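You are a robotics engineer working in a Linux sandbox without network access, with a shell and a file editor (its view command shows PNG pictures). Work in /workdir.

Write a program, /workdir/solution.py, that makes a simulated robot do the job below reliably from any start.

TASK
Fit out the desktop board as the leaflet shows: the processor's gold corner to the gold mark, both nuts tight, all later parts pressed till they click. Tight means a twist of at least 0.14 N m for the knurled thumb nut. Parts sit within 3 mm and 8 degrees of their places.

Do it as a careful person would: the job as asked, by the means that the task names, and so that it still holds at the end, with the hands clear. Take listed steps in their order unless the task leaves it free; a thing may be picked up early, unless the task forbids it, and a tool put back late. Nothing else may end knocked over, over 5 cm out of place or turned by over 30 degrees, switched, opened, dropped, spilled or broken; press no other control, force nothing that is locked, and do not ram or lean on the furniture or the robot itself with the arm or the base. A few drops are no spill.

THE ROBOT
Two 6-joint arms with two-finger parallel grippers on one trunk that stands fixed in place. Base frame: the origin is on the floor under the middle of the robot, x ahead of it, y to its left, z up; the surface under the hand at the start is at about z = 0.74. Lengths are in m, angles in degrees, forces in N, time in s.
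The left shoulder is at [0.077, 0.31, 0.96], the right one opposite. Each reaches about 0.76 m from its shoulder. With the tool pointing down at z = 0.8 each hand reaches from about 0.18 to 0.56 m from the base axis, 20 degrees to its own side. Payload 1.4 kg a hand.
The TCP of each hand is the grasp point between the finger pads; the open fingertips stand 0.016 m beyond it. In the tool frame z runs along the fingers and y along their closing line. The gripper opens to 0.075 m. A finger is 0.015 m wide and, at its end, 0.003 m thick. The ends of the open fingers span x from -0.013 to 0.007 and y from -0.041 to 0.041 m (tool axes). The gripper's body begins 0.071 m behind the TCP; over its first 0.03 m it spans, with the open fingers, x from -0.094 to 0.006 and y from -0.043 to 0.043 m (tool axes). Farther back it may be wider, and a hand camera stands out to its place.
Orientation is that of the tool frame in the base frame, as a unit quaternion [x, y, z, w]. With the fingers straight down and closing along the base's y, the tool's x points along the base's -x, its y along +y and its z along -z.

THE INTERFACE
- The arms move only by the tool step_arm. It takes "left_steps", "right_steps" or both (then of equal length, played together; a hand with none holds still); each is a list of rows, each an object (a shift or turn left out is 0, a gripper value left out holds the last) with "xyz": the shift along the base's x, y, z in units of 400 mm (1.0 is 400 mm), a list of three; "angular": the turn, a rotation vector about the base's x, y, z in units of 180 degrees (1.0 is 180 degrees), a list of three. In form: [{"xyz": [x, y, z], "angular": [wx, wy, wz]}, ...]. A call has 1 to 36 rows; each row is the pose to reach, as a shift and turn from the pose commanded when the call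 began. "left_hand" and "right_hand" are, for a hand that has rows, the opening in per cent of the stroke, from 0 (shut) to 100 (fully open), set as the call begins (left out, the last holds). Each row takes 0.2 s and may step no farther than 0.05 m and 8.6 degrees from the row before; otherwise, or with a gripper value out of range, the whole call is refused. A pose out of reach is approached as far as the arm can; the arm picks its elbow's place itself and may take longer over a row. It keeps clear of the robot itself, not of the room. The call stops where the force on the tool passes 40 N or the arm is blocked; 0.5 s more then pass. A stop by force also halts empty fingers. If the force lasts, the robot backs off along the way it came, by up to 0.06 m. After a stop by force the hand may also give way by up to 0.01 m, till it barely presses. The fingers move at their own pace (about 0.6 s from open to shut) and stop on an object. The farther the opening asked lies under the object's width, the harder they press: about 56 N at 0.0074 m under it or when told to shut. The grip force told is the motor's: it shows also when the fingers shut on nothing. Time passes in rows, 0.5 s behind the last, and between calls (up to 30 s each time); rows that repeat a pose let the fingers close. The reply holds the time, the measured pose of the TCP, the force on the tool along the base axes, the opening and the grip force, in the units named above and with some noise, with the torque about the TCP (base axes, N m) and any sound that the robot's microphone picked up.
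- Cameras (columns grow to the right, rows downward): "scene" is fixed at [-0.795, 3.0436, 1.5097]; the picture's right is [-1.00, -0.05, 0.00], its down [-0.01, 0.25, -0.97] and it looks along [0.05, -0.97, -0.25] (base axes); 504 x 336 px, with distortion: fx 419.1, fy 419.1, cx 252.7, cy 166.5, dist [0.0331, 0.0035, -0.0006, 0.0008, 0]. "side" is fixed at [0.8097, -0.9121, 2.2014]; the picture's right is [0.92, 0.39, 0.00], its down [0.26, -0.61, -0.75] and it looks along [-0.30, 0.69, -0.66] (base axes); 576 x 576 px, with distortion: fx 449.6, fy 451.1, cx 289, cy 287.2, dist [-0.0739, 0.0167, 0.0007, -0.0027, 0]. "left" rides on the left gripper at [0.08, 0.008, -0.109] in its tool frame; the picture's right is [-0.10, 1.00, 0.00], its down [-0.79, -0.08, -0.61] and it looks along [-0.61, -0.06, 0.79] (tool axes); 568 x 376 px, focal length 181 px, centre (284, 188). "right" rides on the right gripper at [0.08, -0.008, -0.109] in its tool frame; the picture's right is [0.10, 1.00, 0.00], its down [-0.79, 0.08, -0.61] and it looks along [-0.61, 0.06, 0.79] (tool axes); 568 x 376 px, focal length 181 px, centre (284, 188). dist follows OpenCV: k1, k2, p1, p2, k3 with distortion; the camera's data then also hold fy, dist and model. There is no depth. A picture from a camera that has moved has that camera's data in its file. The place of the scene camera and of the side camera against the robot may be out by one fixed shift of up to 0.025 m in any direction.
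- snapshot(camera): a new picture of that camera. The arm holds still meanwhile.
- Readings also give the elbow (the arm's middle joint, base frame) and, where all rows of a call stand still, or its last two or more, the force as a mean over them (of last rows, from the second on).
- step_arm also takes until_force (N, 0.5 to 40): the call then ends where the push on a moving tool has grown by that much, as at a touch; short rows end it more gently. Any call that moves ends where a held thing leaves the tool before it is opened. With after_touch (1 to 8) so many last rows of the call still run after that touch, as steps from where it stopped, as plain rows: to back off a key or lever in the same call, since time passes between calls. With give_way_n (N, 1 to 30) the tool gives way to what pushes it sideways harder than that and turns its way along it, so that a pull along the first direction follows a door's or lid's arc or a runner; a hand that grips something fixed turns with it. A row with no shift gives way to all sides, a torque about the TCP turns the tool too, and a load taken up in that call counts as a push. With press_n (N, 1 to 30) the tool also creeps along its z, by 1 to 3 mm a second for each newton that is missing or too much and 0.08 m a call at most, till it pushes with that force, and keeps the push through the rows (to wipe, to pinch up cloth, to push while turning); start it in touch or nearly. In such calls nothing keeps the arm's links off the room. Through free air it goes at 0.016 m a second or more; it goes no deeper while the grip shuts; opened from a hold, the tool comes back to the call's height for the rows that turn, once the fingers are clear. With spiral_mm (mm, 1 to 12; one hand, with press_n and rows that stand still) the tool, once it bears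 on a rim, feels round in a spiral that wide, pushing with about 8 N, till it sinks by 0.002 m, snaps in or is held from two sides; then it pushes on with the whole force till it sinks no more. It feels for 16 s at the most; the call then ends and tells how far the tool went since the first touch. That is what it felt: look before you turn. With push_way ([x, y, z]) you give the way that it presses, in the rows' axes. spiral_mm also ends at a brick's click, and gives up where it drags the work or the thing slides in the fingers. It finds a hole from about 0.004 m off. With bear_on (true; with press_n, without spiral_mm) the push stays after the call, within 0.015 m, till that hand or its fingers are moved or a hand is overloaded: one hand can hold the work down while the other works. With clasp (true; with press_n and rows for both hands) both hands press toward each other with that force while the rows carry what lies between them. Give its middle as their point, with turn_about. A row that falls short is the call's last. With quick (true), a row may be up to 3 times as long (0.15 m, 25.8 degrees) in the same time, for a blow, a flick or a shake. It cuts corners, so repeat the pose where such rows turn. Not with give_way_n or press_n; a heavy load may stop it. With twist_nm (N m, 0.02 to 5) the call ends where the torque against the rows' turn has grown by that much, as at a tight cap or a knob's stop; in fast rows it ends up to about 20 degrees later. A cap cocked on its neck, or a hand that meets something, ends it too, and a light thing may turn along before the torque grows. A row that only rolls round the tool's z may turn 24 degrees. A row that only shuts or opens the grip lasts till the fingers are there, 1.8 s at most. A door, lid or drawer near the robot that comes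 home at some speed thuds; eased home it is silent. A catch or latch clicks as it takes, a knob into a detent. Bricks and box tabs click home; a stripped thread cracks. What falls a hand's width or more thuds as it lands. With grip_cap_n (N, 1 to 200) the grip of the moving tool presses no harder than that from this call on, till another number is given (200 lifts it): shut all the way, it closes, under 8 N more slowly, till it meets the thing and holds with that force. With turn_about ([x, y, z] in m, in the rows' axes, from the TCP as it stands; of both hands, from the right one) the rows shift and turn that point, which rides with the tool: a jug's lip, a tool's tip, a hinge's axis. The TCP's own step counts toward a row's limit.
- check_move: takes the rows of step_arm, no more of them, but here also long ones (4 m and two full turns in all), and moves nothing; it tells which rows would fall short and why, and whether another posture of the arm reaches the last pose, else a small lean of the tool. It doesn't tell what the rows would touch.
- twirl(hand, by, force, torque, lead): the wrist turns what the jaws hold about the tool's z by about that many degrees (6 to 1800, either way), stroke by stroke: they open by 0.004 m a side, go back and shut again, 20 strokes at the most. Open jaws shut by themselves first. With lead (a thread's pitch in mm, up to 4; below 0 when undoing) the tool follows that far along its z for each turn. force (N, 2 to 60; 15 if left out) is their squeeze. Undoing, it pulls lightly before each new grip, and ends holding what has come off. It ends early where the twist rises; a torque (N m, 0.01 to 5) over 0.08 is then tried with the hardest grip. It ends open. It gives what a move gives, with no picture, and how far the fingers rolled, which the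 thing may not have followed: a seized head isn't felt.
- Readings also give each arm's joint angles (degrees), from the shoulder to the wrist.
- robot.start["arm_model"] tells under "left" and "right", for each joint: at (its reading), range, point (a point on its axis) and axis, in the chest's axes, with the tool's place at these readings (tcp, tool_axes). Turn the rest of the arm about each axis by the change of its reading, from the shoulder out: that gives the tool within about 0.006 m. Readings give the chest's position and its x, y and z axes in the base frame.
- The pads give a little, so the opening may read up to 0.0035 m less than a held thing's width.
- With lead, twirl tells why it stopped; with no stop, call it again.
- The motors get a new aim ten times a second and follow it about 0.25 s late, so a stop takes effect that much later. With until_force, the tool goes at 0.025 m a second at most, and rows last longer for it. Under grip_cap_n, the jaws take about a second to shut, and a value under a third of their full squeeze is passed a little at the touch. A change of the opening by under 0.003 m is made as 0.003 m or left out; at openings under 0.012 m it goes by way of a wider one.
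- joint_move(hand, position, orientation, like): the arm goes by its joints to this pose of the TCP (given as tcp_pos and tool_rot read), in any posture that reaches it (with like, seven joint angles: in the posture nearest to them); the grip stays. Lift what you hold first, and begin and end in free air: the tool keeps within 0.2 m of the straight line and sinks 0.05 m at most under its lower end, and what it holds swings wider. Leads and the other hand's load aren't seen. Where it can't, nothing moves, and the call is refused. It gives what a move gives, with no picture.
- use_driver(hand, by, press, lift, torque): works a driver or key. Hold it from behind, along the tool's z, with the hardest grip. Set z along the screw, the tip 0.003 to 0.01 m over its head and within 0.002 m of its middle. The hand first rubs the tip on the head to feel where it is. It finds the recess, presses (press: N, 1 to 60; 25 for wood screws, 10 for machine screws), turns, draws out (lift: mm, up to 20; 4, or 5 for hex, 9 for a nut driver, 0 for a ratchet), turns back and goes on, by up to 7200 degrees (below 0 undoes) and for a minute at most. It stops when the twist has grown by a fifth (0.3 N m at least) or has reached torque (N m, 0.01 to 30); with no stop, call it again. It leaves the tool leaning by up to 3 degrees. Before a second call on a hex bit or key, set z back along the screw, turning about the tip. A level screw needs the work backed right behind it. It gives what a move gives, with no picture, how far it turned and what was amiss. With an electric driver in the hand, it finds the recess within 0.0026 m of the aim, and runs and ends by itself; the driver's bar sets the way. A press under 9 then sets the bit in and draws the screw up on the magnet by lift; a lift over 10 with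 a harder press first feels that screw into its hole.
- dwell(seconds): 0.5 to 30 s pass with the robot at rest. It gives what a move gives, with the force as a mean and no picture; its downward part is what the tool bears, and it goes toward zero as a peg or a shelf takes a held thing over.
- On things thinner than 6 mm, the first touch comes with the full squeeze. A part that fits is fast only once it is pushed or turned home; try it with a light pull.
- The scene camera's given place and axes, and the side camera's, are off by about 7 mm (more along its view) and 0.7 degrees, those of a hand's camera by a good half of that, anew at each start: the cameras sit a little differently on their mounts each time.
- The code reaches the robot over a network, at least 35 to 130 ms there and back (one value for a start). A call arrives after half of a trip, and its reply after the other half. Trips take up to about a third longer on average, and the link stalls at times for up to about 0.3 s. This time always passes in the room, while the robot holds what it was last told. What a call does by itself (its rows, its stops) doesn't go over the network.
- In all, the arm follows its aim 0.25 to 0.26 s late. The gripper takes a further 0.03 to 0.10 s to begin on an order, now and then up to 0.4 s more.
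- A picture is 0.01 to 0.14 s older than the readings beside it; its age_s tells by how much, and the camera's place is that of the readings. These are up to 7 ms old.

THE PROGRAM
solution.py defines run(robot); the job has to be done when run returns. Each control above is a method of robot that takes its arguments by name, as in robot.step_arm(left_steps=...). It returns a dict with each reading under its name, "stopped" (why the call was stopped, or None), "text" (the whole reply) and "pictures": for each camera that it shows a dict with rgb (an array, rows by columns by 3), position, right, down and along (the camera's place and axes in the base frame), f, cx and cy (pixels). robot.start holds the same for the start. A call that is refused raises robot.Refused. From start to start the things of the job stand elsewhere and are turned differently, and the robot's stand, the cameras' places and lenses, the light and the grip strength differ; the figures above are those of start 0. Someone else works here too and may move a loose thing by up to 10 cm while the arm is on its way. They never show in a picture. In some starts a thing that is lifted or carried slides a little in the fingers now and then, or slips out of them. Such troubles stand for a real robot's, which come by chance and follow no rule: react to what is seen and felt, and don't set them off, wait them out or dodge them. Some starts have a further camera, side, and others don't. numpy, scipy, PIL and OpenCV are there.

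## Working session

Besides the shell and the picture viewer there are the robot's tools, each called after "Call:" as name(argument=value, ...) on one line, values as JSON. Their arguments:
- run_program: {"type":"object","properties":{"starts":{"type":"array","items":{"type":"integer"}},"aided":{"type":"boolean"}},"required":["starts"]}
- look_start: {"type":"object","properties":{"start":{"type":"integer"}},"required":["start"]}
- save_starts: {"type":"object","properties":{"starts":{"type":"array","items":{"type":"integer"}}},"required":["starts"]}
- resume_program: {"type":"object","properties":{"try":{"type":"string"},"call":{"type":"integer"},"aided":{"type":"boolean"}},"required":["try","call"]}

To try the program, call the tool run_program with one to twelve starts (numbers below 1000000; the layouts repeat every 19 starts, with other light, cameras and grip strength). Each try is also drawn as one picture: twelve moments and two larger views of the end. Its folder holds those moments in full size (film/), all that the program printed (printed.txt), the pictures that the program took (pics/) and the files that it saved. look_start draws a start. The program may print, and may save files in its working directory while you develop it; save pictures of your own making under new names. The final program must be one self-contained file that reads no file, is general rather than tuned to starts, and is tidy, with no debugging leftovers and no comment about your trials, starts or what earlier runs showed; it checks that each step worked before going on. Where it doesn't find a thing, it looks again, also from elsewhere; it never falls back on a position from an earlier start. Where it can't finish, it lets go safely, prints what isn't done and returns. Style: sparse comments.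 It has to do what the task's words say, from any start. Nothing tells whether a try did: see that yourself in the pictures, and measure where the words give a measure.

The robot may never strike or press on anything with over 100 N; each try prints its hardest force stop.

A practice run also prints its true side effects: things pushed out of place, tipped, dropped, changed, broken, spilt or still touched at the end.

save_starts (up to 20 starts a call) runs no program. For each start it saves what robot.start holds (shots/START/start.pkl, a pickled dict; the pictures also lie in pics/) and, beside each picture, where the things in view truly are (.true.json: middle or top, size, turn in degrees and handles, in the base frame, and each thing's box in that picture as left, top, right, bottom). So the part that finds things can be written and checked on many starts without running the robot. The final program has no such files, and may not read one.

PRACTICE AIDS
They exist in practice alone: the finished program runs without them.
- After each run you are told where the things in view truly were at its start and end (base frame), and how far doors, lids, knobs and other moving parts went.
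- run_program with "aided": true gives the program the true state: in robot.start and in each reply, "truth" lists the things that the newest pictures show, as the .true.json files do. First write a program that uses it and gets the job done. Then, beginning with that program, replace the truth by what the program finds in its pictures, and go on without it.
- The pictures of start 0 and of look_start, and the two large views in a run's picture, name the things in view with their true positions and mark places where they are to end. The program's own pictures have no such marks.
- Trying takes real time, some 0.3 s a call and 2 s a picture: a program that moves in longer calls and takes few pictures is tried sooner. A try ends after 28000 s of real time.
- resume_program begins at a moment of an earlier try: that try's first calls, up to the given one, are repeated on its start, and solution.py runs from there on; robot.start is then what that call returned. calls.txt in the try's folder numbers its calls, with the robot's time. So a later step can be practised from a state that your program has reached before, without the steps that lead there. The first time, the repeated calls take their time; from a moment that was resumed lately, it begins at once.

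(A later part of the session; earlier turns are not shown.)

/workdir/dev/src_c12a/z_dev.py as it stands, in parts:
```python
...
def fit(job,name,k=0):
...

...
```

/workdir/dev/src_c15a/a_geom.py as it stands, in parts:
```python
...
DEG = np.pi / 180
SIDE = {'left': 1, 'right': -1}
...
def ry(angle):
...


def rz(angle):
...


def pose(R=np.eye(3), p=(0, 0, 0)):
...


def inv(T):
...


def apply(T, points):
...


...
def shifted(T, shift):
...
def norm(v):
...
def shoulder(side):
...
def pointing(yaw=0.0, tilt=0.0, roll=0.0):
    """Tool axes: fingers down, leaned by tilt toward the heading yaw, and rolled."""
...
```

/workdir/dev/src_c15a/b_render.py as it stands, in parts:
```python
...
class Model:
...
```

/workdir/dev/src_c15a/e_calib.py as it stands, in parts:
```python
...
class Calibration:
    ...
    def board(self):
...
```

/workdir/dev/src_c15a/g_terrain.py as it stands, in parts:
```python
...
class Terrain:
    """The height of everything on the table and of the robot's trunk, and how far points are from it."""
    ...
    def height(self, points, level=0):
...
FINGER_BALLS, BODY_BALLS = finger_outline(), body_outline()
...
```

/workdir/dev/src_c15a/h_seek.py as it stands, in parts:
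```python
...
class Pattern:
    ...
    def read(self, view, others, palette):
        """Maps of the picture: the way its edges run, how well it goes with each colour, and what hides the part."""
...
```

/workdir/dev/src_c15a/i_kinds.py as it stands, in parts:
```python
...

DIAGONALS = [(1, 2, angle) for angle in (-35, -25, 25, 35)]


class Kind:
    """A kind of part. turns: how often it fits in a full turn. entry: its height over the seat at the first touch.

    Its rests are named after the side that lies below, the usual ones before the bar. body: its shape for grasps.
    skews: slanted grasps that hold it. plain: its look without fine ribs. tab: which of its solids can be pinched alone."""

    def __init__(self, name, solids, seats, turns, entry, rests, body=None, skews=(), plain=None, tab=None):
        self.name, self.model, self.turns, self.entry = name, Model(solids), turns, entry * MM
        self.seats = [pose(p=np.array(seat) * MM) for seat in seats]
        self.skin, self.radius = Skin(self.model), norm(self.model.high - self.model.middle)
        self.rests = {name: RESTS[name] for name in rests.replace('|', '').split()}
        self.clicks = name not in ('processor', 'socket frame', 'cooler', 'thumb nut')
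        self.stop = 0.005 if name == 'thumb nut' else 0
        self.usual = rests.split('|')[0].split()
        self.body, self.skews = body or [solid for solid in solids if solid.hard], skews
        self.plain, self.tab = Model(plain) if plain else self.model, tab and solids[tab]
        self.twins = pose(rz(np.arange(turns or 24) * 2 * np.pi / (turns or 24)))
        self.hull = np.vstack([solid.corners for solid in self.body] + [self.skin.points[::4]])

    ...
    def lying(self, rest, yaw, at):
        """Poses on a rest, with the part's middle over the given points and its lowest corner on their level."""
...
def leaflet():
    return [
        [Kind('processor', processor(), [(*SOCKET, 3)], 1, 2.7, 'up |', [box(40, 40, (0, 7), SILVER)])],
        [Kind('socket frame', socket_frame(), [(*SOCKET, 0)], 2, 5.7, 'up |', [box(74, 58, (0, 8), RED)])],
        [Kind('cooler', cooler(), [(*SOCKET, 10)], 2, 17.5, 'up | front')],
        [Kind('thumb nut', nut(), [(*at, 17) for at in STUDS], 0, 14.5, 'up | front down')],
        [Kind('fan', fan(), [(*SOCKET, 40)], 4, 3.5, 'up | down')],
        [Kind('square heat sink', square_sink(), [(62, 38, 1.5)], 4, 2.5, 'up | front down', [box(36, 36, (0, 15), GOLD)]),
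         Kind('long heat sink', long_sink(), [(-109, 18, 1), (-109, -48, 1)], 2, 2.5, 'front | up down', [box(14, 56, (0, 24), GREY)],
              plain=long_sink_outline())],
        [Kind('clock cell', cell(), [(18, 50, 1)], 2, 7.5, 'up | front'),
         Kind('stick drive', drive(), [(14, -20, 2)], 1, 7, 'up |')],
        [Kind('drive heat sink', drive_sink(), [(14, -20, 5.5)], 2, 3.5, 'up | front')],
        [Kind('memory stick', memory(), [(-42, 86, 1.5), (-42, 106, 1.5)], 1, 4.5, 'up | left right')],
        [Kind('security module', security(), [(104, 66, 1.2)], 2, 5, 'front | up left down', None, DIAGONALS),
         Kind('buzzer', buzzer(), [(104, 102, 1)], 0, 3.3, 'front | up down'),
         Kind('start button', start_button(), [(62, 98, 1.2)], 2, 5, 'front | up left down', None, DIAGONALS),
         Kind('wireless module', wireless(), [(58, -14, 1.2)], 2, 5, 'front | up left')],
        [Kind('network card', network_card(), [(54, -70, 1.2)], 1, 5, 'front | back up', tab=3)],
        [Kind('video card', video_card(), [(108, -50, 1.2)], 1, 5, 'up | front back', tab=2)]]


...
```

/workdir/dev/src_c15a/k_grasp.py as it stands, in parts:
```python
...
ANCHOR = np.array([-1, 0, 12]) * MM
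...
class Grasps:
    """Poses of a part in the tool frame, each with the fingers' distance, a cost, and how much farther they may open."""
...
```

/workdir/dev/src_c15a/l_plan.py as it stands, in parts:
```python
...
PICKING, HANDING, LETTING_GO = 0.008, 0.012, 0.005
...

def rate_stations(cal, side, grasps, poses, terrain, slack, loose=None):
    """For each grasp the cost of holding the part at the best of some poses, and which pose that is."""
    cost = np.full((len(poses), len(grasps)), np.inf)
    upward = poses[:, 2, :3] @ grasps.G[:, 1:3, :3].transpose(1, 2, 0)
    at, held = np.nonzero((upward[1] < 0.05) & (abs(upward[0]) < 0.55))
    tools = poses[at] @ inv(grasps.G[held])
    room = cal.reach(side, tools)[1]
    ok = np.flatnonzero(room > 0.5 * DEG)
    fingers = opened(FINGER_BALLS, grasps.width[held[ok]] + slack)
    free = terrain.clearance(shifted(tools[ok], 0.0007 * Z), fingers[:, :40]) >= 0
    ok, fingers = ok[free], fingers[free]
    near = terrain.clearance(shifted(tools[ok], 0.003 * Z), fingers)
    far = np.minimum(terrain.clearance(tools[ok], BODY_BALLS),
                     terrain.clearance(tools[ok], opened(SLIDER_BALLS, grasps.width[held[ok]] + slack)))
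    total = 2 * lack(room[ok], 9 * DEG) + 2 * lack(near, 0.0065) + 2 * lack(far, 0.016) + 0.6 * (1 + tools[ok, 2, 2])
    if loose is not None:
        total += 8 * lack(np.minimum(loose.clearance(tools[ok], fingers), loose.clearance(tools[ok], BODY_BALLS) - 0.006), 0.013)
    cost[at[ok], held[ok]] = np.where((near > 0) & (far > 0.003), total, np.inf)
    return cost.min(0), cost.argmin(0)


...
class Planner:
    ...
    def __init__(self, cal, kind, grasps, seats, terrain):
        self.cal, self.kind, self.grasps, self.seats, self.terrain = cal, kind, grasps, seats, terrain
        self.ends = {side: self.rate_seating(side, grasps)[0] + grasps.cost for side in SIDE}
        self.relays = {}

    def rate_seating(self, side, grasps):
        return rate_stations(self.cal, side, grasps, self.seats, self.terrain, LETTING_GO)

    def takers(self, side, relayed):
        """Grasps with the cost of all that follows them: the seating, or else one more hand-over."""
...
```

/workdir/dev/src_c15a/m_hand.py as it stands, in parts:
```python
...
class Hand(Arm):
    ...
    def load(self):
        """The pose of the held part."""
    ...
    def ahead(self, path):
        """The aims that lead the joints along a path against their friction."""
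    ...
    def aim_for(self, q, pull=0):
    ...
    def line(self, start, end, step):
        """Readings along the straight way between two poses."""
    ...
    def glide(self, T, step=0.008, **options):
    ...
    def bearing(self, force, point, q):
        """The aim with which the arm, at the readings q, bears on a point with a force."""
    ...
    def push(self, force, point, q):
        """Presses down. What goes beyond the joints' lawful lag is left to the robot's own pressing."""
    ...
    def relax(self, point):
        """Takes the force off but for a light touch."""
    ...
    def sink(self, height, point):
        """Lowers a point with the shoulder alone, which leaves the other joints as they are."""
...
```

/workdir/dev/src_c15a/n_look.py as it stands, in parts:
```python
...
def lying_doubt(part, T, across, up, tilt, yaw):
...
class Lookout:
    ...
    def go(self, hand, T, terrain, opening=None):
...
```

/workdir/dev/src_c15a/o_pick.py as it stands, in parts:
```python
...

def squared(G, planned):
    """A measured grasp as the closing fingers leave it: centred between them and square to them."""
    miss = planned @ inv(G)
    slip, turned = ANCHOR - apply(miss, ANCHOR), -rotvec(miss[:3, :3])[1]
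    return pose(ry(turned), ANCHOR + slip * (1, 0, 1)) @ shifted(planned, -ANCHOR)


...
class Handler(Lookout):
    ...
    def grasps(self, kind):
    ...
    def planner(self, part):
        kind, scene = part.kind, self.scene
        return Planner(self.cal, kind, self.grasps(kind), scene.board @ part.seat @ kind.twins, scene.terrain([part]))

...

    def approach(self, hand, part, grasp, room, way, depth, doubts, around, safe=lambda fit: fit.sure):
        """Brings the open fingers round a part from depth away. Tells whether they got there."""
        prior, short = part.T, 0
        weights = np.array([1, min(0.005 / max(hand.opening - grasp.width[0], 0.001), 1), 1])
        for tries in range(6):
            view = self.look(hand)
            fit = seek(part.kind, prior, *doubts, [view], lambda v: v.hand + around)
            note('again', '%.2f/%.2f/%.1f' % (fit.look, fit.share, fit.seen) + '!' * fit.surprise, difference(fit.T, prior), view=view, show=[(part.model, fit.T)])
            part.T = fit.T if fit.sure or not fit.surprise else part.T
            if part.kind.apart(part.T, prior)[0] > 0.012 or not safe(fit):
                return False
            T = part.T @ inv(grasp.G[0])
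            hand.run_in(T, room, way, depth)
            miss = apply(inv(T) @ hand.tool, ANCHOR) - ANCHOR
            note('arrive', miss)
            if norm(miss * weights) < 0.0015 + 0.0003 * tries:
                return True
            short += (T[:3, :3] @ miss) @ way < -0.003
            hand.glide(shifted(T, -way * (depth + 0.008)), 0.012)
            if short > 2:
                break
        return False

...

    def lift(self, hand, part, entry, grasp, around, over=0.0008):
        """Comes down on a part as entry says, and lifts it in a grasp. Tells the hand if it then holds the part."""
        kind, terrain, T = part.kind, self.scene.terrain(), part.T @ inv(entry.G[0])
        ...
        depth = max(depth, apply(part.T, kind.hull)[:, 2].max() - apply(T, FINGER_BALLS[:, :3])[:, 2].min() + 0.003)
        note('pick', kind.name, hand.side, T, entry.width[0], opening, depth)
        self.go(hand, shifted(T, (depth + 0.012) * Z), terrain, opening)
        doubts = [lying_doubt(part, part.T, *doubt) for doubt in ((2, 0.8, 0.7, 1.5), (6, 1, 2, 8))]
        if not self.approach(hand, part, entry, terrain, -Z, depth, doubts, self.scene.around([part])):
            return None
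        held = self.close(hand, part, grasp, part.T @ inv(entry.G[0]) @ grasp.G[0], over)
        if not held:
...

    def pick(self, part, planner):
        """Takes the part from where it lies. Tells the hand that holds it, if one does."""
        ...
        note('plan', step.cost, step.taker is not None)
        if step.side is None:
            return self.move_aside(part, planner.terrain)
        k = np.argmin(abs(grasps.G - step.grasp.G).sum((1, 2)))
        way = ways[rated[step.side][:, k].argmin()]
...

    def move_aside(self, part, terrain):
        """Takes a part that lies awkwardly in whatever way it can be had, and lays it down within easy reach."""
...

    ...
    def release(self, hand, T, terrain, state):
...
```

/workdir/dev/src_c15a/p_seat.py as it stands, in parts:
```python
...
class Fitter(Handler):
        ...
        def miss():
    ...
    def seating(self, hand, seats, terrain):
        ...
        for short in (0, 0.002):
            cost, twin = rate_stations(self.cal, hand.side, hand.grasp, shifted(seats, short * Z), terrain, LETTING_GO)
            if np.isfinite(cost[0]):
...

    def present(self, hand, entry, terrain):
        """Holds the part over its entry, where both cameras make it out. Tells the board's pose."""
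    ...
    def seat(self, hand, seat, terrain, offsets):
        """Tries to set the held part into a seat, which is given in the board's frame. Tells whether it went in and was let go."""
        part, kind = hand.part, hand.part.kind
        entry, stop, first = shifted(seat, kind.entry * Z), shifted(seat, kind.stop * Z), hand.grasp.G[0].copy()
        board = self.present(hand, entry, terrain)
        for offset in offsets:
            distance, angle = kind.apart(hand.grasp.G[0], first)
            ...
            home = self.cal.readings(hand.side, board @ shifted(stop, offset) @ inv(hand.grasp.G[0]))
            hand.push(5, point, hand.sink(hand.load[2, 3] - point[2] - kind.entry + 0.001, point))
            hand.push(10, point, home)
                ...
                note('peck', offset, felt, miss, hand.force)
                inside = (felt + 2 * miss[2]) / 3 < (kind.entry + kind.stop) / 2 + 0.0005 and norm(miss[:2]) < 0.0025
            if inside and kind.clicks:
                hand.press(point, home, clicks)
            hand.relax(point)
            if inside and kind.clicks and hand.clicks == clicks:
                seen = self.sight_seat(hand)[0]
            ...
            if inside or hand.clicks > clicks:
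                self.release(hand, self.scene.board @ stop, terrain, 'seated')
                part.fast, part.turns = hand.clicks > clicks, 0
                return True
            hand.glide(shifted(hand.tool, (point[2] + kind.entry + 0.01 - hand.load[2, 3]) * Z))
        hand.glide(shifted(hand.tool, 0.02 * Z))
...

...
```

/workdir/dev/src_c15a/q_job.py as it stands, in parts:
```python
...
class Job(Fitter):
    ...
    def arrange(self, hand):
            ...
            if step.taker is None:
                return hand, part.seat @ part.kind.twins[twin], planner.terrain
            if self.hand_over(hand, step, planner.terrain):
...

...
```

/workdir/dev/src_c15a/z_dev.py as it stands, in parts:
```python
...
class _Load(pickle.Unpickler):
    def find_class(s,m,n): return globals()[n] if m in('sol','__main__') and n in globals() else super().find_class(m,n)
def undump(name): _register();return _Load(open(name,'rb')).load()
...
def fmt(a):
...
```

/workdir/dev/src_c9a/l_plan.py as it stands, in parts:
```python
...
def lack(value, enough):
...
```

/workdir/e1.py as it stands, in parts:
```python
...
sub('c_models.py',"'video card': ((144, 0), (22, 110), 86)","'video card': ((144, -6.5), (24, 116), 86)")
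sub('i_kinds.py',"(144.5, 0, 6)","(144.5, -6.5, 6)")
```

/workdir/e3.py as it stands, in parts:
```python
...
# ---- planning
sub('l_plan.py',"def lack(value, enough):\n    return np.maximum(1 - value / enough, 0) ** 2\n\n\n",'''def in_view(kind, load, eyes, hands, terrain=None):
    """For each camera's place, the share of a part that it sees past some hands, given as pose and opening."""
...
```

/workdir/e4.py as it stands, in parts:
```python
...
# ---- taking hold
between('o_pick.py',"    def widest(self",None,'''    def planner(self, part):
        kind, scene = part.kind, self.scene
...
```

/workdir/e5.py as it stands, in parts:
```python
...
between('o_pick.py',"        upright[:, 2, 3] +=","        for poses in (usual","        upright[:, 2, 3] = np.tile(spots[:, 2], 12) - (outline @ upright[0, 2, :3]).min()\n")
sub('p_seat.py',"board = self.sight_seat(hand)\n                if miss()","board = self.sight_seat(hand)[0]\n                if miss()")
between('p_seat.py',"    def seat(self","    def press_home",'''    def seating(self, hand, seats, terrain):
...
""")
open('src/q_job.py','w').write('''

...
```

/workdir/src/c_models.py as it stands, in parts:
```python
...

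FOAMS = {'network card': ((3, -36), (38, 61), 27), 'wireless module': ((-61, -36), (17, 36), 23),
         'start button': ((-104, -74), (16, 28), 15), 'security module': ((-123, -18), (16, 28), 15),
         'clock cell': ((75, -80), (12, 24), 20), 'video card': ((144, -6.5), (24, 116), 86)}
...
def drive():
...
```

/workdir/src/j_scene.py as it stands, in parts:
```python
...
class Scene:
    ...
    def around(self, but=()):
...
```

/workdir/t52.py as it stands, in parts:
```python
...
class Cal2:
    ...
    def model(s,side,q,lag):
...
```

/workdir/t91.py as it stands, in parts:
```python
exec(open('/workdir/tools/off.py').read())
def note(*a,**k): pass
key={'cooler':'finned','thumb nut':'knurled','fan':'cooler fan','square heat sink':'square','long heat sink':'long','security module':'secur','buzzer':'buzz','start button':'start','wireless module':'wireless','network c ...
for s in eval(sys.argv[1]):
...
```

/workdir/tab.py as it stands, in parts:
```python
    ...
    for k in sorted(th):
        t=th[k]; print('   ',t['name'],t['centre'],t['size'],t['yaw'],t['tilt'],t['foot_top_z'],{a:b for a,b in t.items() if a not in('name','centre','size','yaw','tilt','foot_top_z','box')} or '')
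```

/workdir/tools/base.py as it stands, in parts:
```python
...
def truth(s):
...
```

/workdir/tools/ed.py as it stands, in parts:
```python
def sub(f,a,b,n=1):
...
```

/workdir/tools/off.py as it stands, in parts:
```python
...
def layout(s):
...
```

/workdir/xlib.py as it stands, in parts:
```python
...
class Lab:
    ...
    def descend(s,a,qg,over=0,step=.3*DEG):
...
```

```bash
cd /workdir && cat > /tmp/e.py <<'E'
exec(open('/workdir/tools/ed.py').read())
sub('l_plan.py',"def rate_stations(cal, side, grasps, poses, terrain, slack, loose=None):","def rate_stations(cal, side, grasps, poses, terrain, slack, loose=None, slant=0.55):")
sub('l_plan.py',"(abs(upward[0]) < 0.55))","(abs(upward[0]) < slant))")
sub('o_pick.py',"""        if step.side is None:
            return self.move_aside(part, planner.terrain)
""","""        far = min(norm((part.middle - shoulder(side))[:2]) for side in SIDE) - EASY_REACH
        if far > 0.02 and step.cost > min(ends.min() for ends in planner.ends.values()) + 11 and self.drag(part, planner.terrain):
            return None
        if step.side is None:
            return self.move_aside(part, planner.terrain)
""")
sub('o_pick.py',"""    def move_aside(self, part, terrain):""","""    def draggings(self, hand, part, terrain):
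        \"\"\"The ways to draw a part toward a shoulder, each as its cost, the hand, the touch on the part, and the shift.\"\"\"
        middle, outline, loose = part.middle, apply(part.T, part.kind.hull), self.scene.loose(part)
        own, floor, home = Terrain([(Model(part.kind.body), part.T)]), outline[:, 2].min(), shoulder(hand.side)
        radial = np.arctan2(*(middle - home)[1::-1])
        R = pointing(*[g.ravel() for g in np.meshgrid(radial + np.arange(-30, 31, 10) * DEG, np.arange(20, 67, 3) * DEG,
                                                      np.arange(-105, 106, 15) * DEG)])
        tips = FINGER_BALLS[(R[:, 2] @ FINGER_BALLS[:, :3].T).argmin(1), :3]
        R, tips = R[tips[:, 2] > 0.014], tips[tips[:, 2] > 0.014]
        for way in rz(radial + np.arange(105, 256, 15) * DEG) @ X:
            shifts = np.outer(np.arange(0.005, 0.111, 0.005), way)
            shifts = shifts[np.cumprod(terrain.height(outline + shifts[:, None], 3).max(1) < floor + 0.002) > 0]
            spots = middle - np.outer(np.arange(-0.02, 0.021, 0.003), way)
            spots[:, 2] = own.height(spots)
            spots = spots[own.height(spots[:, None] + 0.004 * np.array([X, Y, -X, -Y])).min(1) > outline[:, 2].max() - 0.005]
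            left = np.maximum(norm((middle + shifts - home)[:, :2]), EASY_REACH - 0.02)
            if not len(spots) or not len(left) or left.min() > norm((middle - home)[:2]) - 0.012:
                continue
            G = inv(pose(R, spots[:, None] + 0.002 * Z - (R @ tips[..., None])[..., 0])).reshape(-1, 4, 4) @ part.T
            foot = (outline[outline[:, 2] < floor + 0.0015] @ way).max() - spots @ way
            tipping = 5 * lack(foot, 0.008 + 0.7 * (spots[:, 2] - floor)) + 30 * norm((spots - middle)[:, :2])
            touches = Grasps(G, np.zeros(len(G)), np.repeat(tipping, len(R)) + 40 * left.min(), np.zeros(len(G)))
            for share in (0, 1, 0.5):
                T = shifted(part.T, share * shifts[left.argmin()])[None]
                touches.cost = touches.cost + rate_stations(self.cal, hand.side, touches, T, terrain, 0, loose, 1)[0]
                touches = touches[np.argsort(touches.cost)[:np.isfinite(touches.cost).sum()][:300]]
                if not len(touches):
                    break
            else:
                yield touches.cost[0], hand, touches[[0]], shifts[left.argmin()]

    def drag(self, part, terrain):
        \"\"\"Draws a far part nearer with the shut fingertips on its top. Tells whether there was a way to try it.\"\"\"
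        found = [way for hand in self.hands.values() for way in self.draggings(hand, part, terrain)]
        if not found:
            return False
        _, hand, touch, shift = min(found, key=lambda f: f[0])
        note('drag', hand.side, _, part.T @ inv(touch.G[0]), shift)
        if self.descend(hand, part, touch, 0, 0.008):
            point = apply(hand.tool, ANCHOR)
            hand.push(DRAG_FORCE, point, hand.sink(0.003, point))
            path = hand.line(hand.tool, shifted(hand.tool, shift), 0.005)
            hand.drive(hand.ahead(path) + np.array([hand.bearing(-DRAG_FORCE * Z, point, q) - hand.aim_for(q) for q in path[1:]]))
            note('dragged', apply(hand.tool, ANCHOR) - point, hand.force)
            part.T = shifted(part.T, (apply(hand.tool, ANCHOR) - point) * (1, 1, 0))
            hand.relax(apply(hand.tool, ANCHOR))
        hand.glide(shifted(hand.tool, 0.025 * Z))
        return True

    def move_aside(self, part, terrain):""")
sub('o_pick.py',"""        note('pick', kind.name, hand.side, T, entry.width[0], opening, depth)
        self.go(hand, shifted(T, (depth + 0.012) * Z), terrain, opening)
        doubts = [lying_doubt(part, part.T, *doubt) for doubt in ((2, 0.8, 0.7, 1.5), (6, 1, 2, 8))]
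        if not self.approach(hand, part, entry, terrain, -Z, depth, doubts, self.scene.around([part])):
            return None
""","""        note('pick', kind.name, hand.side, T, entry.width[0], opening, depth)
        if not self.descend(hand, part, entry, opening, depth):
            return None
""")
sub('o_pick.py',"""    def lift(self, hand, part,""","""    def descend(self, hand, part, grasp, opening, depth):
        \"\"\"Comes down on a lying part from depth above. Tells whether the fingers got there.\"\"\"
        terrain = self.scene.terrain()
        self.go(hand, shifted(part.T @ inv(grasp.G[0]), (depth + 0.012) * Z), terrain, opening)
        doubts = [lying_doubt(part, part.T, *doubt) for doubt in ((2, 0.8, 0.7, 1.5), (6, 1, 2, 8))]
        return self.approach(hand, part, grasp, terrain, -Z, depth, doubts, self.scene.around([part]),
                             lambda fit: fit.sure or fit.seen < HIDDEN)

    def lift(self, hand, part,""")
sub('o_pick.py',"doubts, around, safe=lambda fit: fit.sure):","doubts, around, safe):")
sub('o_pick.py',"def squared(G, planned):","EASY_REACH, DRAG_FORCE, HIDDEN = 0.63, 4, 0.15\n\n\ndef squared(G, planned):")
E
python3 /tmp/e.py; sed -n '/^def seek/,/^def dot_up/p' src/h_seek.py; cat > t92.py <<'E'
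exec(open('/workdir/tools/off.py').read())
key={'cooler':'finned','thumb nut':'knurled','fan':'cooler fan','square heat sink':'square','long heat sink':'long','security module':'secur','buzzer':'buzz','start button':'start','wireless module':'wireless','network card':'network'}
def true_job(s):
    job=layout(s);job.grasps=grasps_cached;tr=truth(s)
    for p in job.scene.parts:
        if p.state!='loose': continue
        c=[t for t in tr if key[p.kind.name] in t['name'].lower()];k=[q for q in job.scene.parts if q.kind is p.kind].index(p)
        if len(c)>k and p.kind.name in('cooler','thumb nut','fan','long heat sink','square heat sink'):
            t=c[k];p.T=p.kind.lying('front' if 'long' in p.kind.name else 'up',t['yaw']*DEG,np.r_[t['centre'][:2],t['foot_top_z'][0]])
        elif p.T is not None and any(norm((p.middle-t['centre'])[:2])<.025 and key[p.kind.name] not in t['name'].lower() for t in tr): p.T=None
    return job
if __name__=='__main__' and len(sys.argv)>1:
  def note(*a,**k):
    if a[0]=='plan': out.append('plan %.1f%s'%(a[1],'h'*a[2]))
    if a[0] in('drag','pick'): out.append(fmt(a)[:110]);raise Done
  for s in eval(sys.argv[1]):
    job=true_job(s)
    for part in job.scene.parts:
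        if part.T is not None and min(norm((part.middle-shoulder(k))[:2]) for k in SIDE)>.635 and part.state=='loose':
            pl=job.planner(part);out=['%d %s r%d end %.1f'%(s,part.kind.name[:6],1e3*min(norm((part.middle-shoulder(k))[:2]) for k in SIDE),min(x.min() for x in pl.ends.values()))];t=time.time()
            try: job.pick(part,pl)
            except Done: pass
            except Stuck as e: out.append(str(e))
            print(' '.join(out),'%.0fs'%(time.time()-t),flush=True)
        part.T=job.scene.board@part.seat;part.state='seated'
E
(python3 t92.py "range(0,19,2)" > /tmp/a1.txt 2>&1 &  python3 t92.py "range(1,19,2)" > /tmp/a2.txt 2>&1; wait); sort -n /tmp/a1.txt /tmp/a2.txt | cut -c1-200
```

```text
def seek(kind, prior, narrow, wide, views, others):
    """The best fit of a part's pose. It most likely lies within the narrow covariance, else within the wide one.

    The fit's look tells how well it agrees with what is in sight, and seen how much of the part that is."""
    root, chance = np.linalg.cholesky(wide), np.random.default_rng(0)
    place = lambda steps: pose(rotmat(steps @ root[3:].T) @ prior[:3, :3], prior[:3, 3] + steps @ root[:3].T)
    corners = kind.model.boxes.reshape(-1, 3)[::1 + len(kind.model.boxes) // 3]
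    pixels = lambda poses: np.hstack([project(v.camera, apply(poses, corners)) for v in views])
    motion = (pixels(place(np.eye(6))) - pixels(prior[None])).reshape(6, -1)
    metric = 2 * motion @ motion.T / motion.shape[1]
    patterns = [Pattern(kind, prior, v, others(v), min(6 + 2 * np.sqrt(np.trace(metric)), 40)) for v in views]
    rated = lambda poses, fine: np.array([np.zeros((2, len(poses)))] + [p.rate(poses, fine) for p in patterns if p.count])

    def rate(steps, fine):
        agreement, seen = rated(place(steps), fine).sum(0) / len(views)
        return agreement - 0.25 * seen - 0.006 * (steps ** 2).sum(1)

    def distinct(steps, scores, apart, count):
        kept = []
        while len(kept) < count and np.isfinite(scores.max()):
            kept.append(scores.argmax())
            gaps = steps - steps[kept[-1]]
            scores = np.where(((gaps @ metric) * gaps).sum(1) < apart ** 2, -np.inf, scores)
        return steps[kept]

    steps = chance.normal(size=(1200, 6)) * np.linspace(0, 1.5, 1200)[:, None]
    steps = distinct(steps, rate(steps, 0), 2, 30)
    for size, fine, count in ((1.3, 0, 30), (1, 0, 16), (0.7, 1, 16), (0.5, 1, 10), (0.35, 1, 10)):
        shakes = chance.normal(size=(len(steps), 20, 6)) @ np.linalg.cholesky(np.linalg.inv(metric / size ** 2 + 6 * np.eye(6))).T
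        tries = steps[:, None] + shakes * np.minimum(np.arange(20) / 10, 1)[:, None]
        scores = rate(tries.reshape(-1, 6), fine).reshape(len(steps), -1)
        steps = distinct(tries[np.arange(len(steps)), scores.argmax(1)], scores.max(1), 1.2, count)
    scores = rate(steps, 1)
    fits = [Fit(kind.model, prior, wide, views, others, (1, 1), T) for T in place(steps[scores > scores.max() - 0.08][:2])]
    fits.append(Fit(kind.model, prior, narrow, views, others, (1, 1)))
    for fit in fits:
        agreement, seen = rated(fit.T[None], 1)[..., 0].T
        fit.look, fit.seen, fit.surprise = agreement.sum() / (seen.sum() + 0.08), seen.max(), fit is not fits[-1]
        fit.worth = rate(np.linalg.solve(root, difference(fit.T, prior))[None], 1)[0] + fit.share / 3 - 0.09 * fit.surprise
        fit.sure = fit.look > 0.33 and fit.look + fit.share / 2 > 0.72 + 0.1 * fit.surprise and fit.seen > 0.15
    return max(fits, key=lambda f: f.worth)


def dot_up(kind, T, views, others):
0 long h r652 end 0.4 plan 4.9h (pick long heat sink right at[ 693 -181  758] z[ 0.68 -0.21 -0.71] y[ 0.29  0.96 -0.  ] 24.0mm 40.0mm 13.7mm) 0s
0 square r652 end 0.8 plan 11.4 (pick square heat sink left at[704 309 765] z[ 0.57 -0.07 -0.82] y[ 0.12  0.99 -0.  ] 36.0mm 52.0mm 12.0mm) 1s
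0 thumb  r731 end 0.4 plan inf (drag right 29 at[726 -13 777] z[ 0.74  0.48 -0.47] y[-0.52 -0.03 -0.85] [-30.3 -74.    0. ]mm) 4s
1 fan r684 end 0.4 plan inf (drag right 25 at[ 733 -367  771] z[ 0.69  0.06 -0.72] y[-0.67 -0.32 -0.67] [-74.7   6.7   0. ]mm) 14s
1 start  r674 end 2.1 plan inf (drag left 27 at[698  84 767] z[ 0.86  0.03 -0.52] y[0.43 0.51 0.74] [-28.5   9.3   0. ]mm) 5s
1 thumb  r639 end 0.4 plan 0.8 (pick thumb nut right at[ 689 -264  759] z[ 0.7   0.06 -0.71] y[-0.09  1.   -0.  ] 19.5mm 35.5mm 22.9mm) 0s
2 fan r723 end 0.4 plan inf (drag right 25 at[ 768 -399  770] z[ 0.73  0.03 -0.68] y[-0.65 -0.29 -0.71] [-0.1   0.04  0.  ]) 11s
2 thumb  r643 end 0.4 plan 0.8 (pick thumb nut left at[658  86 759] z[ 0.62 -0.16 -0.77] y[0.24 0.97 0.  ] 19.5mm 35.5mm 22.7mm) 1s
3 thumb  r675 end 0.4 plan 2.7 (pick thumb nut right at[ 703 -470  766] z[ 0.75 -0.32 -0.57] y[0.39 0.92 0.  ] 19.5mm 35.5mm 14.1mm) 0s
5 long h r684 end 0.4 plan 9.9h (pick long heat sink right at[ 714 -432  757] z[ 0.7  -0.31 -0.64] y[0.41 0.91 0.  ] 56.0mm 72.0mm 13.9mm) 1s
7 fan r670 end 0.4 plan 4.0 (pick fan right at[ 699 -386  758] z[ 0.48 -0.6  -0.64] y[0.78 0.63 0.  ] 58.0mm 74.0mm 14.0mm) 0s
8 securi r668 end 1.7 plan inf (drag left 27 at[723 305 764] z[ 0.65 -0.1  -0.75] y[-0.76 -0.14 -0.63] [-0.06  0.09  0.  ]) 6s
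9 fan r728 end 0.4 plan inf (drag right 26 at[ 774 -339  768] z[ 0.76  0.23 -0.6 ] y[-0.58 -0.17 -0.8 ] [-0.1  -0.05  0.  ]) 7s
10 thumb  r726 end 0.4 plan inf (drag right 27 at[ 777 -316  776] z[ 0.79  0.44 -0.42] y[-0.48  0.03 -0.88] [-0.11  0.    0.  ]) 2s
11 fan r728 end 0.6 plan inf (drag right 26 at[ 776 -343  766] z[ 0.88  0.1  -0.47] y[-0.47 -0.06 -0.88] [-0.11  0.01  0.  ]) 5s
11 securi r672 end 6.4 plan inf (drag left 25 at[703 119 763] z[ 0.65  0.06 -0.75] y[-0.75 -0.07 -0.66] [-65.   -0.1   0. ]mm) 3s
11 thumb  r645 end 0.5 plan 0.9 (pick thumb nut right at[ 695 -341  759] z[ 0.68 -0.21 -0.71] y[ 0.29  0.96 -0.  ] 19.5mm 35.5mm 22.9mm) 1s
12 start  r653 end 0.6 plan 17.5h (pick start button left at[671 120 759] z[ 0.71  0.03 -0.71] y[-0.05  1.    0.  ] 20.0mm 36.0mm 52.0mm) 1s
12 wirele r642 end 0.5 plan 5.8h (pick wireless module left at[693 250 756] z[ 0.64 -0.   -0.77] y[ 0.  1. -0.] 30.0mm 46.0mm 11.0mm) 0s
13 fan r661 end 0.4 plan 0.9 (pick fan right at[ 709 -366  758] z[ 0.71  0.02 -0.71] y[-0.03  1.    0.  ] 58.0mm 74.0mm 13.8mm) 0s
13 securi r675 end 3.9 plan inf (drag left 26 at[697  89 764] z[ 0.73 -0.24 -0.64] y[0.65 0.53 0.54] [-78.3 -16.2   0. ]mm) 5s
14 long h r710 end 0.4 plan inf (drag right 25 at[ 761 -339  768] z[ 0.73 -0.04 -0.68] y[ 0.68 -0.04  0.73] [-0.1  -0.02  0.  ]) 8s
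15 long h r726 end 0.4 plan inf (drag left 37 at[772 247 769] z[ 0.7  -0.5  -0.52] y[0.71 0.37 0.61] [-0.02  0.11  0.  ]) 4s
15 securi r660 end 3.0 plan inf the security module lies out of reach 6s
15 thumb  r680 end 0.4 plan inf (drag right 29 at[696 -71 780] z[ 0.62  0.21 -0.75] y[ 0.77 -0.01  0.63] [ 0.01 -0.11  0.  ]) 1s
16 fan r664 end 0.6 plan 1.5 (pick fan right at[ 714 -340  758] z[ 0.68 -0.35 -0.64] y[ 0.45  0.89 -0.  ] 58.0mm 74.0mm 14.0mm) 0s
16 start  r640 end 0.6 plan inf (pick start button left at[691 249 762] z[ 0.59 -0.05 -0.81] y[0.08 1.   0.  ] 24.7mm 40.7mm 9.0mm) 0s
16 thumb  r681 end 0.4 plan 1.2 (pick thumb nut right at[697 -84 764] z[ 0.66  0.39 -0.64] y[-0.52  0.86  0.  ] 19.5mm 35.5mm 16.9mm) 0s
17 fan r682 end 0.4 plan 1.5 (pick fan right at[ 723 -414  758] z[ 0.75 -0.16 -0.64] y[0.21 0.98 0.  ] 58.0mm 74.0mm 14.0mm) 0s
17 long h r656 end 0.4 plan 4.8h (pick long heat sink right at[ 667 -529  759] z[ 0.64 -0.01 -0.77] y[0.02 1.   0.  ] 24.0mm 40.0mm 13.5mm) 0s
17 long h r687 end 0.4 plan inf (pick long heat sink right at[693 -58 762] z[ 0.65  0.25 -0.72] y[0.03 0.94 0.35] 29.8mm 37.8mm 16.0mm) 0s
17 start  r658 end 1.2 plan inf (drag left 25 at[668  62 773] z[ 0.64 -0.12 -0.75] y[0.76 0.12 0.63] [-68.5 -30.6   0. ]mm) 5s
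18 cooler r722 end 0.2 plan 15.0 (drag right 27 at[ 758 -450  782] z[ 0.79 -0.33 -0.52] y[ 0.47 -0.2   0.86] [-62.4  57.7   0. ]mm) 4s
18 long h r698 end 0.4 plan inf (drag left 41 at[743 229 767] z[ 0.84 -0.26 -0.47] y[-0.36  0.38 -0.85] [-0.02  0.11  0.  ]) 4s
```

```bash
cd /workdir && cat > /tmp/e.py <<'E'
exec(open('/workdir/tools/ed.py').read())
sub('o_pick.py',"""            shifts = shifts[np.cumprod(terrain.height(outline + shifts[:, None], 3).max(1) < floor + 0.002) > 0]
""","""            free = terrain.height(outline + shifts[:, None], 3).max(1) < floor + 0.002
            aside = abs(apply(inv(self.scene.board), outline + shifts[:, None])[..., 1] - self.scene.mat[:, 1].mean()).max(1)
            shifts = shifts[np.cumprod(free & (aside <= max(aside[0], np.ptp(self.scene.mat[:, 1]) / 2 - 0.005))) > 0]
""")
sub('i_kinds.py',"""    skews: slanted grasps that hold it. plain: its look without fine ribs. tab: which of its solids can be pinched alone.\"\"\"

    def __init__(self, name, solids, seats, turns, entry, rests, body=None, skews=(), plain=None, tab=None):""",
"""    skews: slanted grasps that hold it. plain: its look without fine ribs. tab: which of its solids can be pinched alone.
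    leans: the angles at which it may be set into its seat with one edge first.\"\"\"

    def __init__(self, name, solids, seats, turns, entry, rests, body=None, skews=(), plain=None, tab=None, leans=()):""")
sub('i_kinds.py',"""        self.hull = np""","""        tipped = [pose(ry(a), (-0.0017 * np.sin(a), 0, self.model.high[0] * abs(np.sin(a)))) @ self.twins for a in np.radians(leans)]
        self.seatings = np.vstack([self.twins] + tipped)
        self.hull = np""")
sub('i_kinds.py',"1, 7, 'up |')],","1, 7, 'up |', leans=LEANS)],")
sub('i_kinds.py',"2, 3.5, 'up | front')],","2, 3.5, 'up | front', leans=LEANS)],")
sub('i_kinds.py',"2, 5, 'front | up left')],","2, 5, 'front | up left', None, DIAGONALS)],")
sub('i_kinds.py',"for angle in (-35, -25, 25, 35)]\n","for angle in (-35, -25, 25, 35)]\nLEANS = (-26, -18, -10, 10, 18, 26)\n")
sub('l_plan.py',"loose=None, slant=0.55):","loose=None, slant=0.55, extra=0):")
sub('l_plan.py',"""    return cost.min(0), cost.argmin(0)
""","""    cost += np.reshape(extra, (-1, 1))
    return cost.min(0), cost.argmin(0)


def rate_seats(cal, side, grasps, seats, terrain):
    lean = norm(seats[:, 2, :2] - seats[0, 2, :2])
    return rate_stations(cal, side, grasps, seats, terrain, LETTING_GO, extra=(lean > 0.01) * (3 + 6 * lean))
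""")
sub('l_plan.py',"self.ends = {side: self.rate_seating(side, grasps)[0] + grasps.cost for side in SIDE}","self.ends = {side: rate_seats(cal, side, grasps, seats, terrain)[0] + grasps.cost for side in SIDE}")
sub('l_plan.py',"""    def rate_seating(self, side, grasps):
        return rate_stations(self.cal, side, grasps, self.seats, self.terrain, LETTING_GO)

""","")
sub('o_pick.py',"scene.board @ part.seat @ kind.twins, scene","scene.board @ part.seat @ kind.seatings, scene")
sub('p_seat.py',"cost, twin = rate_stations(self.cal, hand.side, hand.grasp, shifted(seats, short * Z), terrain, LETTING_GO)","cost, twin = rate_seats(self.cal, hand.side, hand.grasp, shifted(seats, short * Z), terrain)")
sub('q_job.py',"part.seat @ part.kind.twins[twin]","part.seat @ part.kind.seatings[twin]")
sub('p_seat.py',"""        board = self.present(hand, entry, terrain)
""","""        board, level = self.present(hand, entry, terrain), seat[2, 2] > 0.999
""")
sub('p_seat.py',"""            if inside and kind.clicks:
""","""            if inside and kind.clicks and level:
""")
sub('p_seat.py',"if inside and kind.clicks and hand.clicks == clicks:","if inside and kind.clicks and level and hand.clicks == clicks:")
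sub('p_seat.py',"self.release(hand, self.scene.board @ stop, terrain, 'seated')","self.release(hand, self.scene.board @ (stop if level else part.seat), terrain, 'seated')")
E
python3 /tmp/e.py; cat > t93.py <<'E'
exec(open('/workdir/tools/off.py').read())
def note(*a,**k): pass
names=sys.argv[2].split(',')
for s in eval(sys.argv[1]):
    job=layout(s);job.grasps=grasps_cached;out=[]
    for part in job.scene.parts:
        if part.kind.name.startswith(tuple(names)):
            pl=job.planner(part);side=min(SIDE,key=lambda k:pl.ends[k].min());k=pl.ends[side].argmin();g=pl.grasps[[k]]
            c,i=rate_seats(job.cal,side,g,pl.seats,pl.terrain);T=pl.seats[i[0]]@inv(g.G[0])
            out.append('%s %s%.1f(g%.1f w%d)L%d t%d'%(part.kind.name[:4],side[0],pl.ends[side][k],g.cost[0],g.width[0]*1e3,np.arccos(min(pl.seats[i[0],2,2],1))/DEG,np.arccos(-T[2,2])/DEG))
        part.T=job.scene.board@part.seat;part.state='seated'
    print(s,(job.scene.board[:2,3]*1e3).round().astype(int),' | '.join(out),flush=True)
E
(python3 t93.py "[0,1,2,5,11]" clock,stick,drive,wire,secu,buzz,start > /tmp/a1.txt 2>&1 &  python3 t93.py "[13,15,16,17,18,7]" clock,stick,drive,wire,secu,buzz,start > /tmp/a2.txt 2>&1; wait); sort -n /tmp/a1.txt /tmp/a2.txt | cut -c1-260;  sed -n '/^def cell/,/^def memory/p' src/c_models.py
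```

```text
0 [561  25] cloc l0.7(g0.7 w3)L0 t24 | stic l6.3(g3.8 w22)L0 t19 | driv r1.0(g0.5 w22)L0 t50 | secu l1.3(g0.7 w18)L0 t34 | buzz l1.2(g1.0 w11)L0 t39 | star l0.5(g0.5 w20)L0 t24 | wire l1.6(g0.8 w30)L0 t34
1 [562 -75] cloc l3.7(g0.6 w3)L0 t50 | stic linf(g1.1 w22)L0 t89 | driv r1.5(g0.7 w22)L0 t54 | secu l3.3(g2.9 w19)L0 t54 | buzz l1.9(g1.5 w11)L0 t49 | star l2.1(g0.9 w20)L0 t39 | wire r1.1(g0.8 w30)L0 t34
2 [511 -26] cloc l0.8(g0.7 w3)L0 t25 | stic r5.0(g3.8 w22)L0 t14 | driv r0.7(g0.4 w22)L0 t14 | secu l0.8(g0.6 w18)L0 t35 | buzz l1.2(g1.1 w11)L0 t30 | star l0.5(g0.5 w20)L0 t25 | wire r0.4(g0.3 w30)L0 t25
5 [562 -74] cloc l2.2(g0.7 w3)L0 t50 | stic r7.4(g4.3 w22)L0 t24 | driv r1.3(g0.7 w22)L0 t54 | secu l2.9(g2.7 w18)L0 t49 | buzz l1.8(g1.5 w11)L0 t44 | star l1.5(g0.6 w20)L0 t34 | wire r1.1(g0.8 w30)L0 t34
7 [ 511 -125] cloc r0.7(g0.5 w3)L0 t5 | stic r4.8(g3.5 w22)L0 t0 | driv r0.7(g0.5 w22)L0 t0 | secu r0.7(g0.6 w18)L0 t35 | buzz l1.2(g1.0 w11)L0 t40 | star r0.6(g0.5 w20)L0 t30 | wire r0.3(g0.2 w9)L0 t10
11 [612 -23] cloc l4.7(g2.5 w20)L0 t40 | stic linf(g1.1 w22)L0 t90 | driv r7.6(g1.8 w22)L18 t30 | secu l6.4(g3.4 w19)L0 t54 | buzz l3.4(g2.0 w11)L0 t54 | star l3.2(g2.7 w23)L0 t44 | wire r5.0(g2.8 w30)L0 t45
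13 [562 -75] cloc r1.4(g0.7 w3)L0 t44 | stic r5.1(g3.8 w22)L0 t19 | driv r0.8(g0.4 w22)L0 t14 | secu l3.9(g2.9 w19)L0 t54 | buzz l1.9(g1.5 w11)L0 t49 | star l2.0(g0.9 w20)L0 t39 | wire r0.5(g0.5 w30)L0 t29
15 [561 -75] cloc l2.0(g0.7 w3)L0 t39 | stic r6.0(g3.8 w22)L0 t20 | driv r0.9(g0.5 w22)L0 t50 | secu l3.0(g2.7 w18)L0 t49 | buzz l1.9(g1.5 w11)L0 t44 | star l1.5(g0.9 w20)L0 t39 | wire r1.0(g0.7 w30)L0 t29
16 [561  25] cloc l1.0(g0.6 w3)L0 t44 | stic linf(g1.1 w22)L0 t90 | driv r1.1(g0.5 w22)L0 t50 | secu l2.1(g1.0 w18)L0 t39 | buzz l1.2(g1.0 w11)L0 t39 | star l0.6(g0.5 w20)L0 t29 | wire l2.5(g1.0 w30)L0 t39
17 [ 562 -125] cloc r1.1(g0.7 w3)L0 t39 | stic r5.1(g3.5 w22)L0 t4 | driv r0.8(g0.4 w22)L0 t14 | secu r2.7(g1.0 w18)L0 t40 | buzz l1.9(g1.5 w11)L0 t50 | star r1.2(g0.6 w20)L0 t35 | wire r0.4(g0.3 w30)L0 t25
18 [562 -77] cloc r3.9(g1.2 w3)L0 t49 | stic r6.2(g3.8 w22)L0 t19 | driv r0.9(g0.5 w22)L0 t49 | secu l5.3(g2.9 w19)L0 t55 | buzz l2.1(g1.0 w11)L0 t55 | star l2.9(g2.7 w23)L0 t45 | wire r1.1(g0.7 w30)L0 t30
def cell():
    return [disc((0, 10), 20, 3.2, SILVER, axis=0, sides=20)]


def drive():
    return [box(22, 80, (0, 2), (40, 90, 55)), box(21, (35, 40), (0, 2.05), GOLD, hard=False),
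            box(18.3, (-36.4, 32.2), (2, 3.5), (215, 215, 215)), box((5.4, 9.15), (-36.4, 32.2), (2, 3.53), (40, 80, 150), hard=False)]


def drive_sink():
    return [box(22, 80, (0, 11), (42, 66, 116))]


def memory():
```

```bash
cd /workdir && cat > /tmp/e.py <<'E'
exec(open('/workdir/tools/ed.py').read())
sub('i_kinds.py',"""        tipped = [pose(ry(a), (-0.0017 * np.sin(a), 0, self.model.high[0] * abs(np.sin(a)))) @ self.twins for a in np.radians(leans)]
""","""        tipped = [pose(ry(a), (-0.0017 * np.sin(a), 0, self.model.high[0] * abs(np.sin(a)) + self.entry - 0.0034)) @ self.twins
                  for a in np.radians(leans)]
""")
sub('i_kinds.py',"LEANS = (-26, -18, -10, 10, 18, 26)","LEANS = (-26, -18, -10, 0, 10, 18, 26)")
sub('i_kinds.py',"leans: the angles at which it may be set into its seat with one edge first.","leans: the angles at which it may be let go just inside its seat, for a press to bring it home.")
sub('l_plan.py',"""    lean = norm(seats[:, 2, :2] - seats[0, 2, :2])
    return rate_stations(cal, side, grasps, seats, terrain, LETTING_GO, extra=(lean > 0.01) * (3 + 6 * lean))
""","""    lean, short = norm(seats[:, 2, :2] - seats[0, 2, :2]), norm(seats[:, :3, 3] - seats[0, :3, 3]) > 0
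    return rate_stations(cal, side, grasps, seats, terrain, LETTING_GO, extra=1.5 * short + 10 * lean)
""")
sub('p_seat.py',"""        board, level = self.present(hand, entry, terrain), seat[2, 2] > 0.999
""","""        board, level = self.present(hand, entry, terrain), seat[2, 3] < part.seat[2, 3] + 1e-6
""")
sub('p_seat.py',"inside = (felt + 2 * miss[2]) / 3 < (kind.entry + kind.stop) / 2 + 0.0005 and","inside = (felt + 2 * miss[2]) / 3 < (depth + kind.stop) / 2 + 0.0005 and")
sub('p_seat.py',"""        entry, stop, first = shifted(seat, kind.entry * Z), shifted(seat, kind.stop * Z), hand.grasp.G[0].copy()
        board, level = self.present(hand, entry, terrain), seat[2, 3] < part.seat[2, 3] + 1e-6
""","""        level = seat[2, 3] < part.seat[2, 3] + 1e-6
        depth = kind.entry if level else JUST_INSIDE
        entry, stop, first = shifted(seat, depth * Z), shifted(seat, kind.stop * Z), hand.grasp.G[0].copy()
        board = self.present(hand, entry, terrain)
""")
sub('p_seat.py',"hand.sink(hand.load[2, 3] - point[2] - kind.entry + 0.001, point)","hand.sink(hand.load[2, 3] - point[2] - depth + 0.001, point)")
sub('p_seat.py',"(point[2] + kind.entry + 0.01 - hand.load[2, 3])","(point[2] + depth + 0.01 - hand.load[2, 3])")
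sub('i_kinds.py',"+ self.entry - 0.0034)","+ self.entry - JUST_INSIDE)")
sub('i_kinds.py',"LEANS = (-26, -18, -10, 0, 10, 18, 26)","LEANS, JUST_INSIDE = (-26, -18, -10, 0, 10, 18, 26), 0.0034")
E
python3 /tmp/e.py; sed -i "s/L%d t%d'%(/L%d+%d t%d'%(/; s|np.arccos(min(pl.seats\[i\[0\],2,2\],1))/DEG,|np.arccos(min(pl.seats[i[0],2,2],1))/DEG,(pl.seats[i[0],2,3]-pl.seats[0,2,3])*1e3,|" t93.py
(python3 t93.py "[0,1,2,5,11]" stick,drive > /tmp/a1.txt 2>&1 &  python3 t93.py "[13,15,16,17,18,7]" stick,drive > /tmp/a2.txt 2>&1; wait); sort -n /tmp/a1.txt /tmp/a2.txt | cut -c1-260; python3 tools/sum.py 037 stick | cut -c1-250
```

```text
0 [561  25] stic r5.4(g2.1 w22)L0+3 t50 | driv r1.0(g0.5 w22)L0+0 t50
1 [562 -75] stic r6.0(g2.1 w22)L0+3 t49 | driv r1.5(g0.7 w22)L0+0 t54
2 [511 -26] stic r4.4(g2.1 w22)L0+3 t19 | driv r0.7(g0.4 w22)L0+0 t14
5 [562 -74] stic r5.6(g1.8 w22)L0+3 t44 | driv r1.3(g0.7 w22)L0+0 t54
7 [ 511 -125] stic r4.3(g2.1 w22)L0+3 t0 | driv r0.7(g0.5 w22)L0+0 t0
11 [612 -23] stic linf(g1.1 w22)L0+0 t90 | driv r7.3(g1.8 w22)L18+3 t30
13 [562 -75] stic r4.4(g2.1 w22)L0+3 t19 | driv r0.8(g0.4 w22)L0+0 t14
15 [561 -75] stic r4.9(g1.8 w22)L0+3 t45 | driv r0.9(g0.5 w22)L0+0 t50
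16 [561  25] stic r5.4(g2.1 w22)L0+3 t50 | driv r1.1(g0.5 w22)L0+0 t50
17 [ 562 -125] stic r4.4(g2.1 w22)L0+3 t19 | driv r0.8(g0.4 w22)L0+0 t14
18 [562 -77] stic r5.0(g1.8 w22)L0+3 t44 | driv r0.9(g0.5 w22)L0+0 t49
stick drive: 38@800+236 PsHs#3k##k#7kHH!LPsHsHsHsHs#5k#3 FAILL | 39@1160+126 iPsLiPsiPsLiPsiPs!rrSi!i! FAIL | 40@1478+64 Psk#np | 43@1093+55 Psknp | 44@1200+236 Psk12 FAILL | 47@1292+41 Psk | 48@1256+236 Psk12 FAILL | 49@1124+108 iPsLiPsiPsLiPsLiPs!r
```

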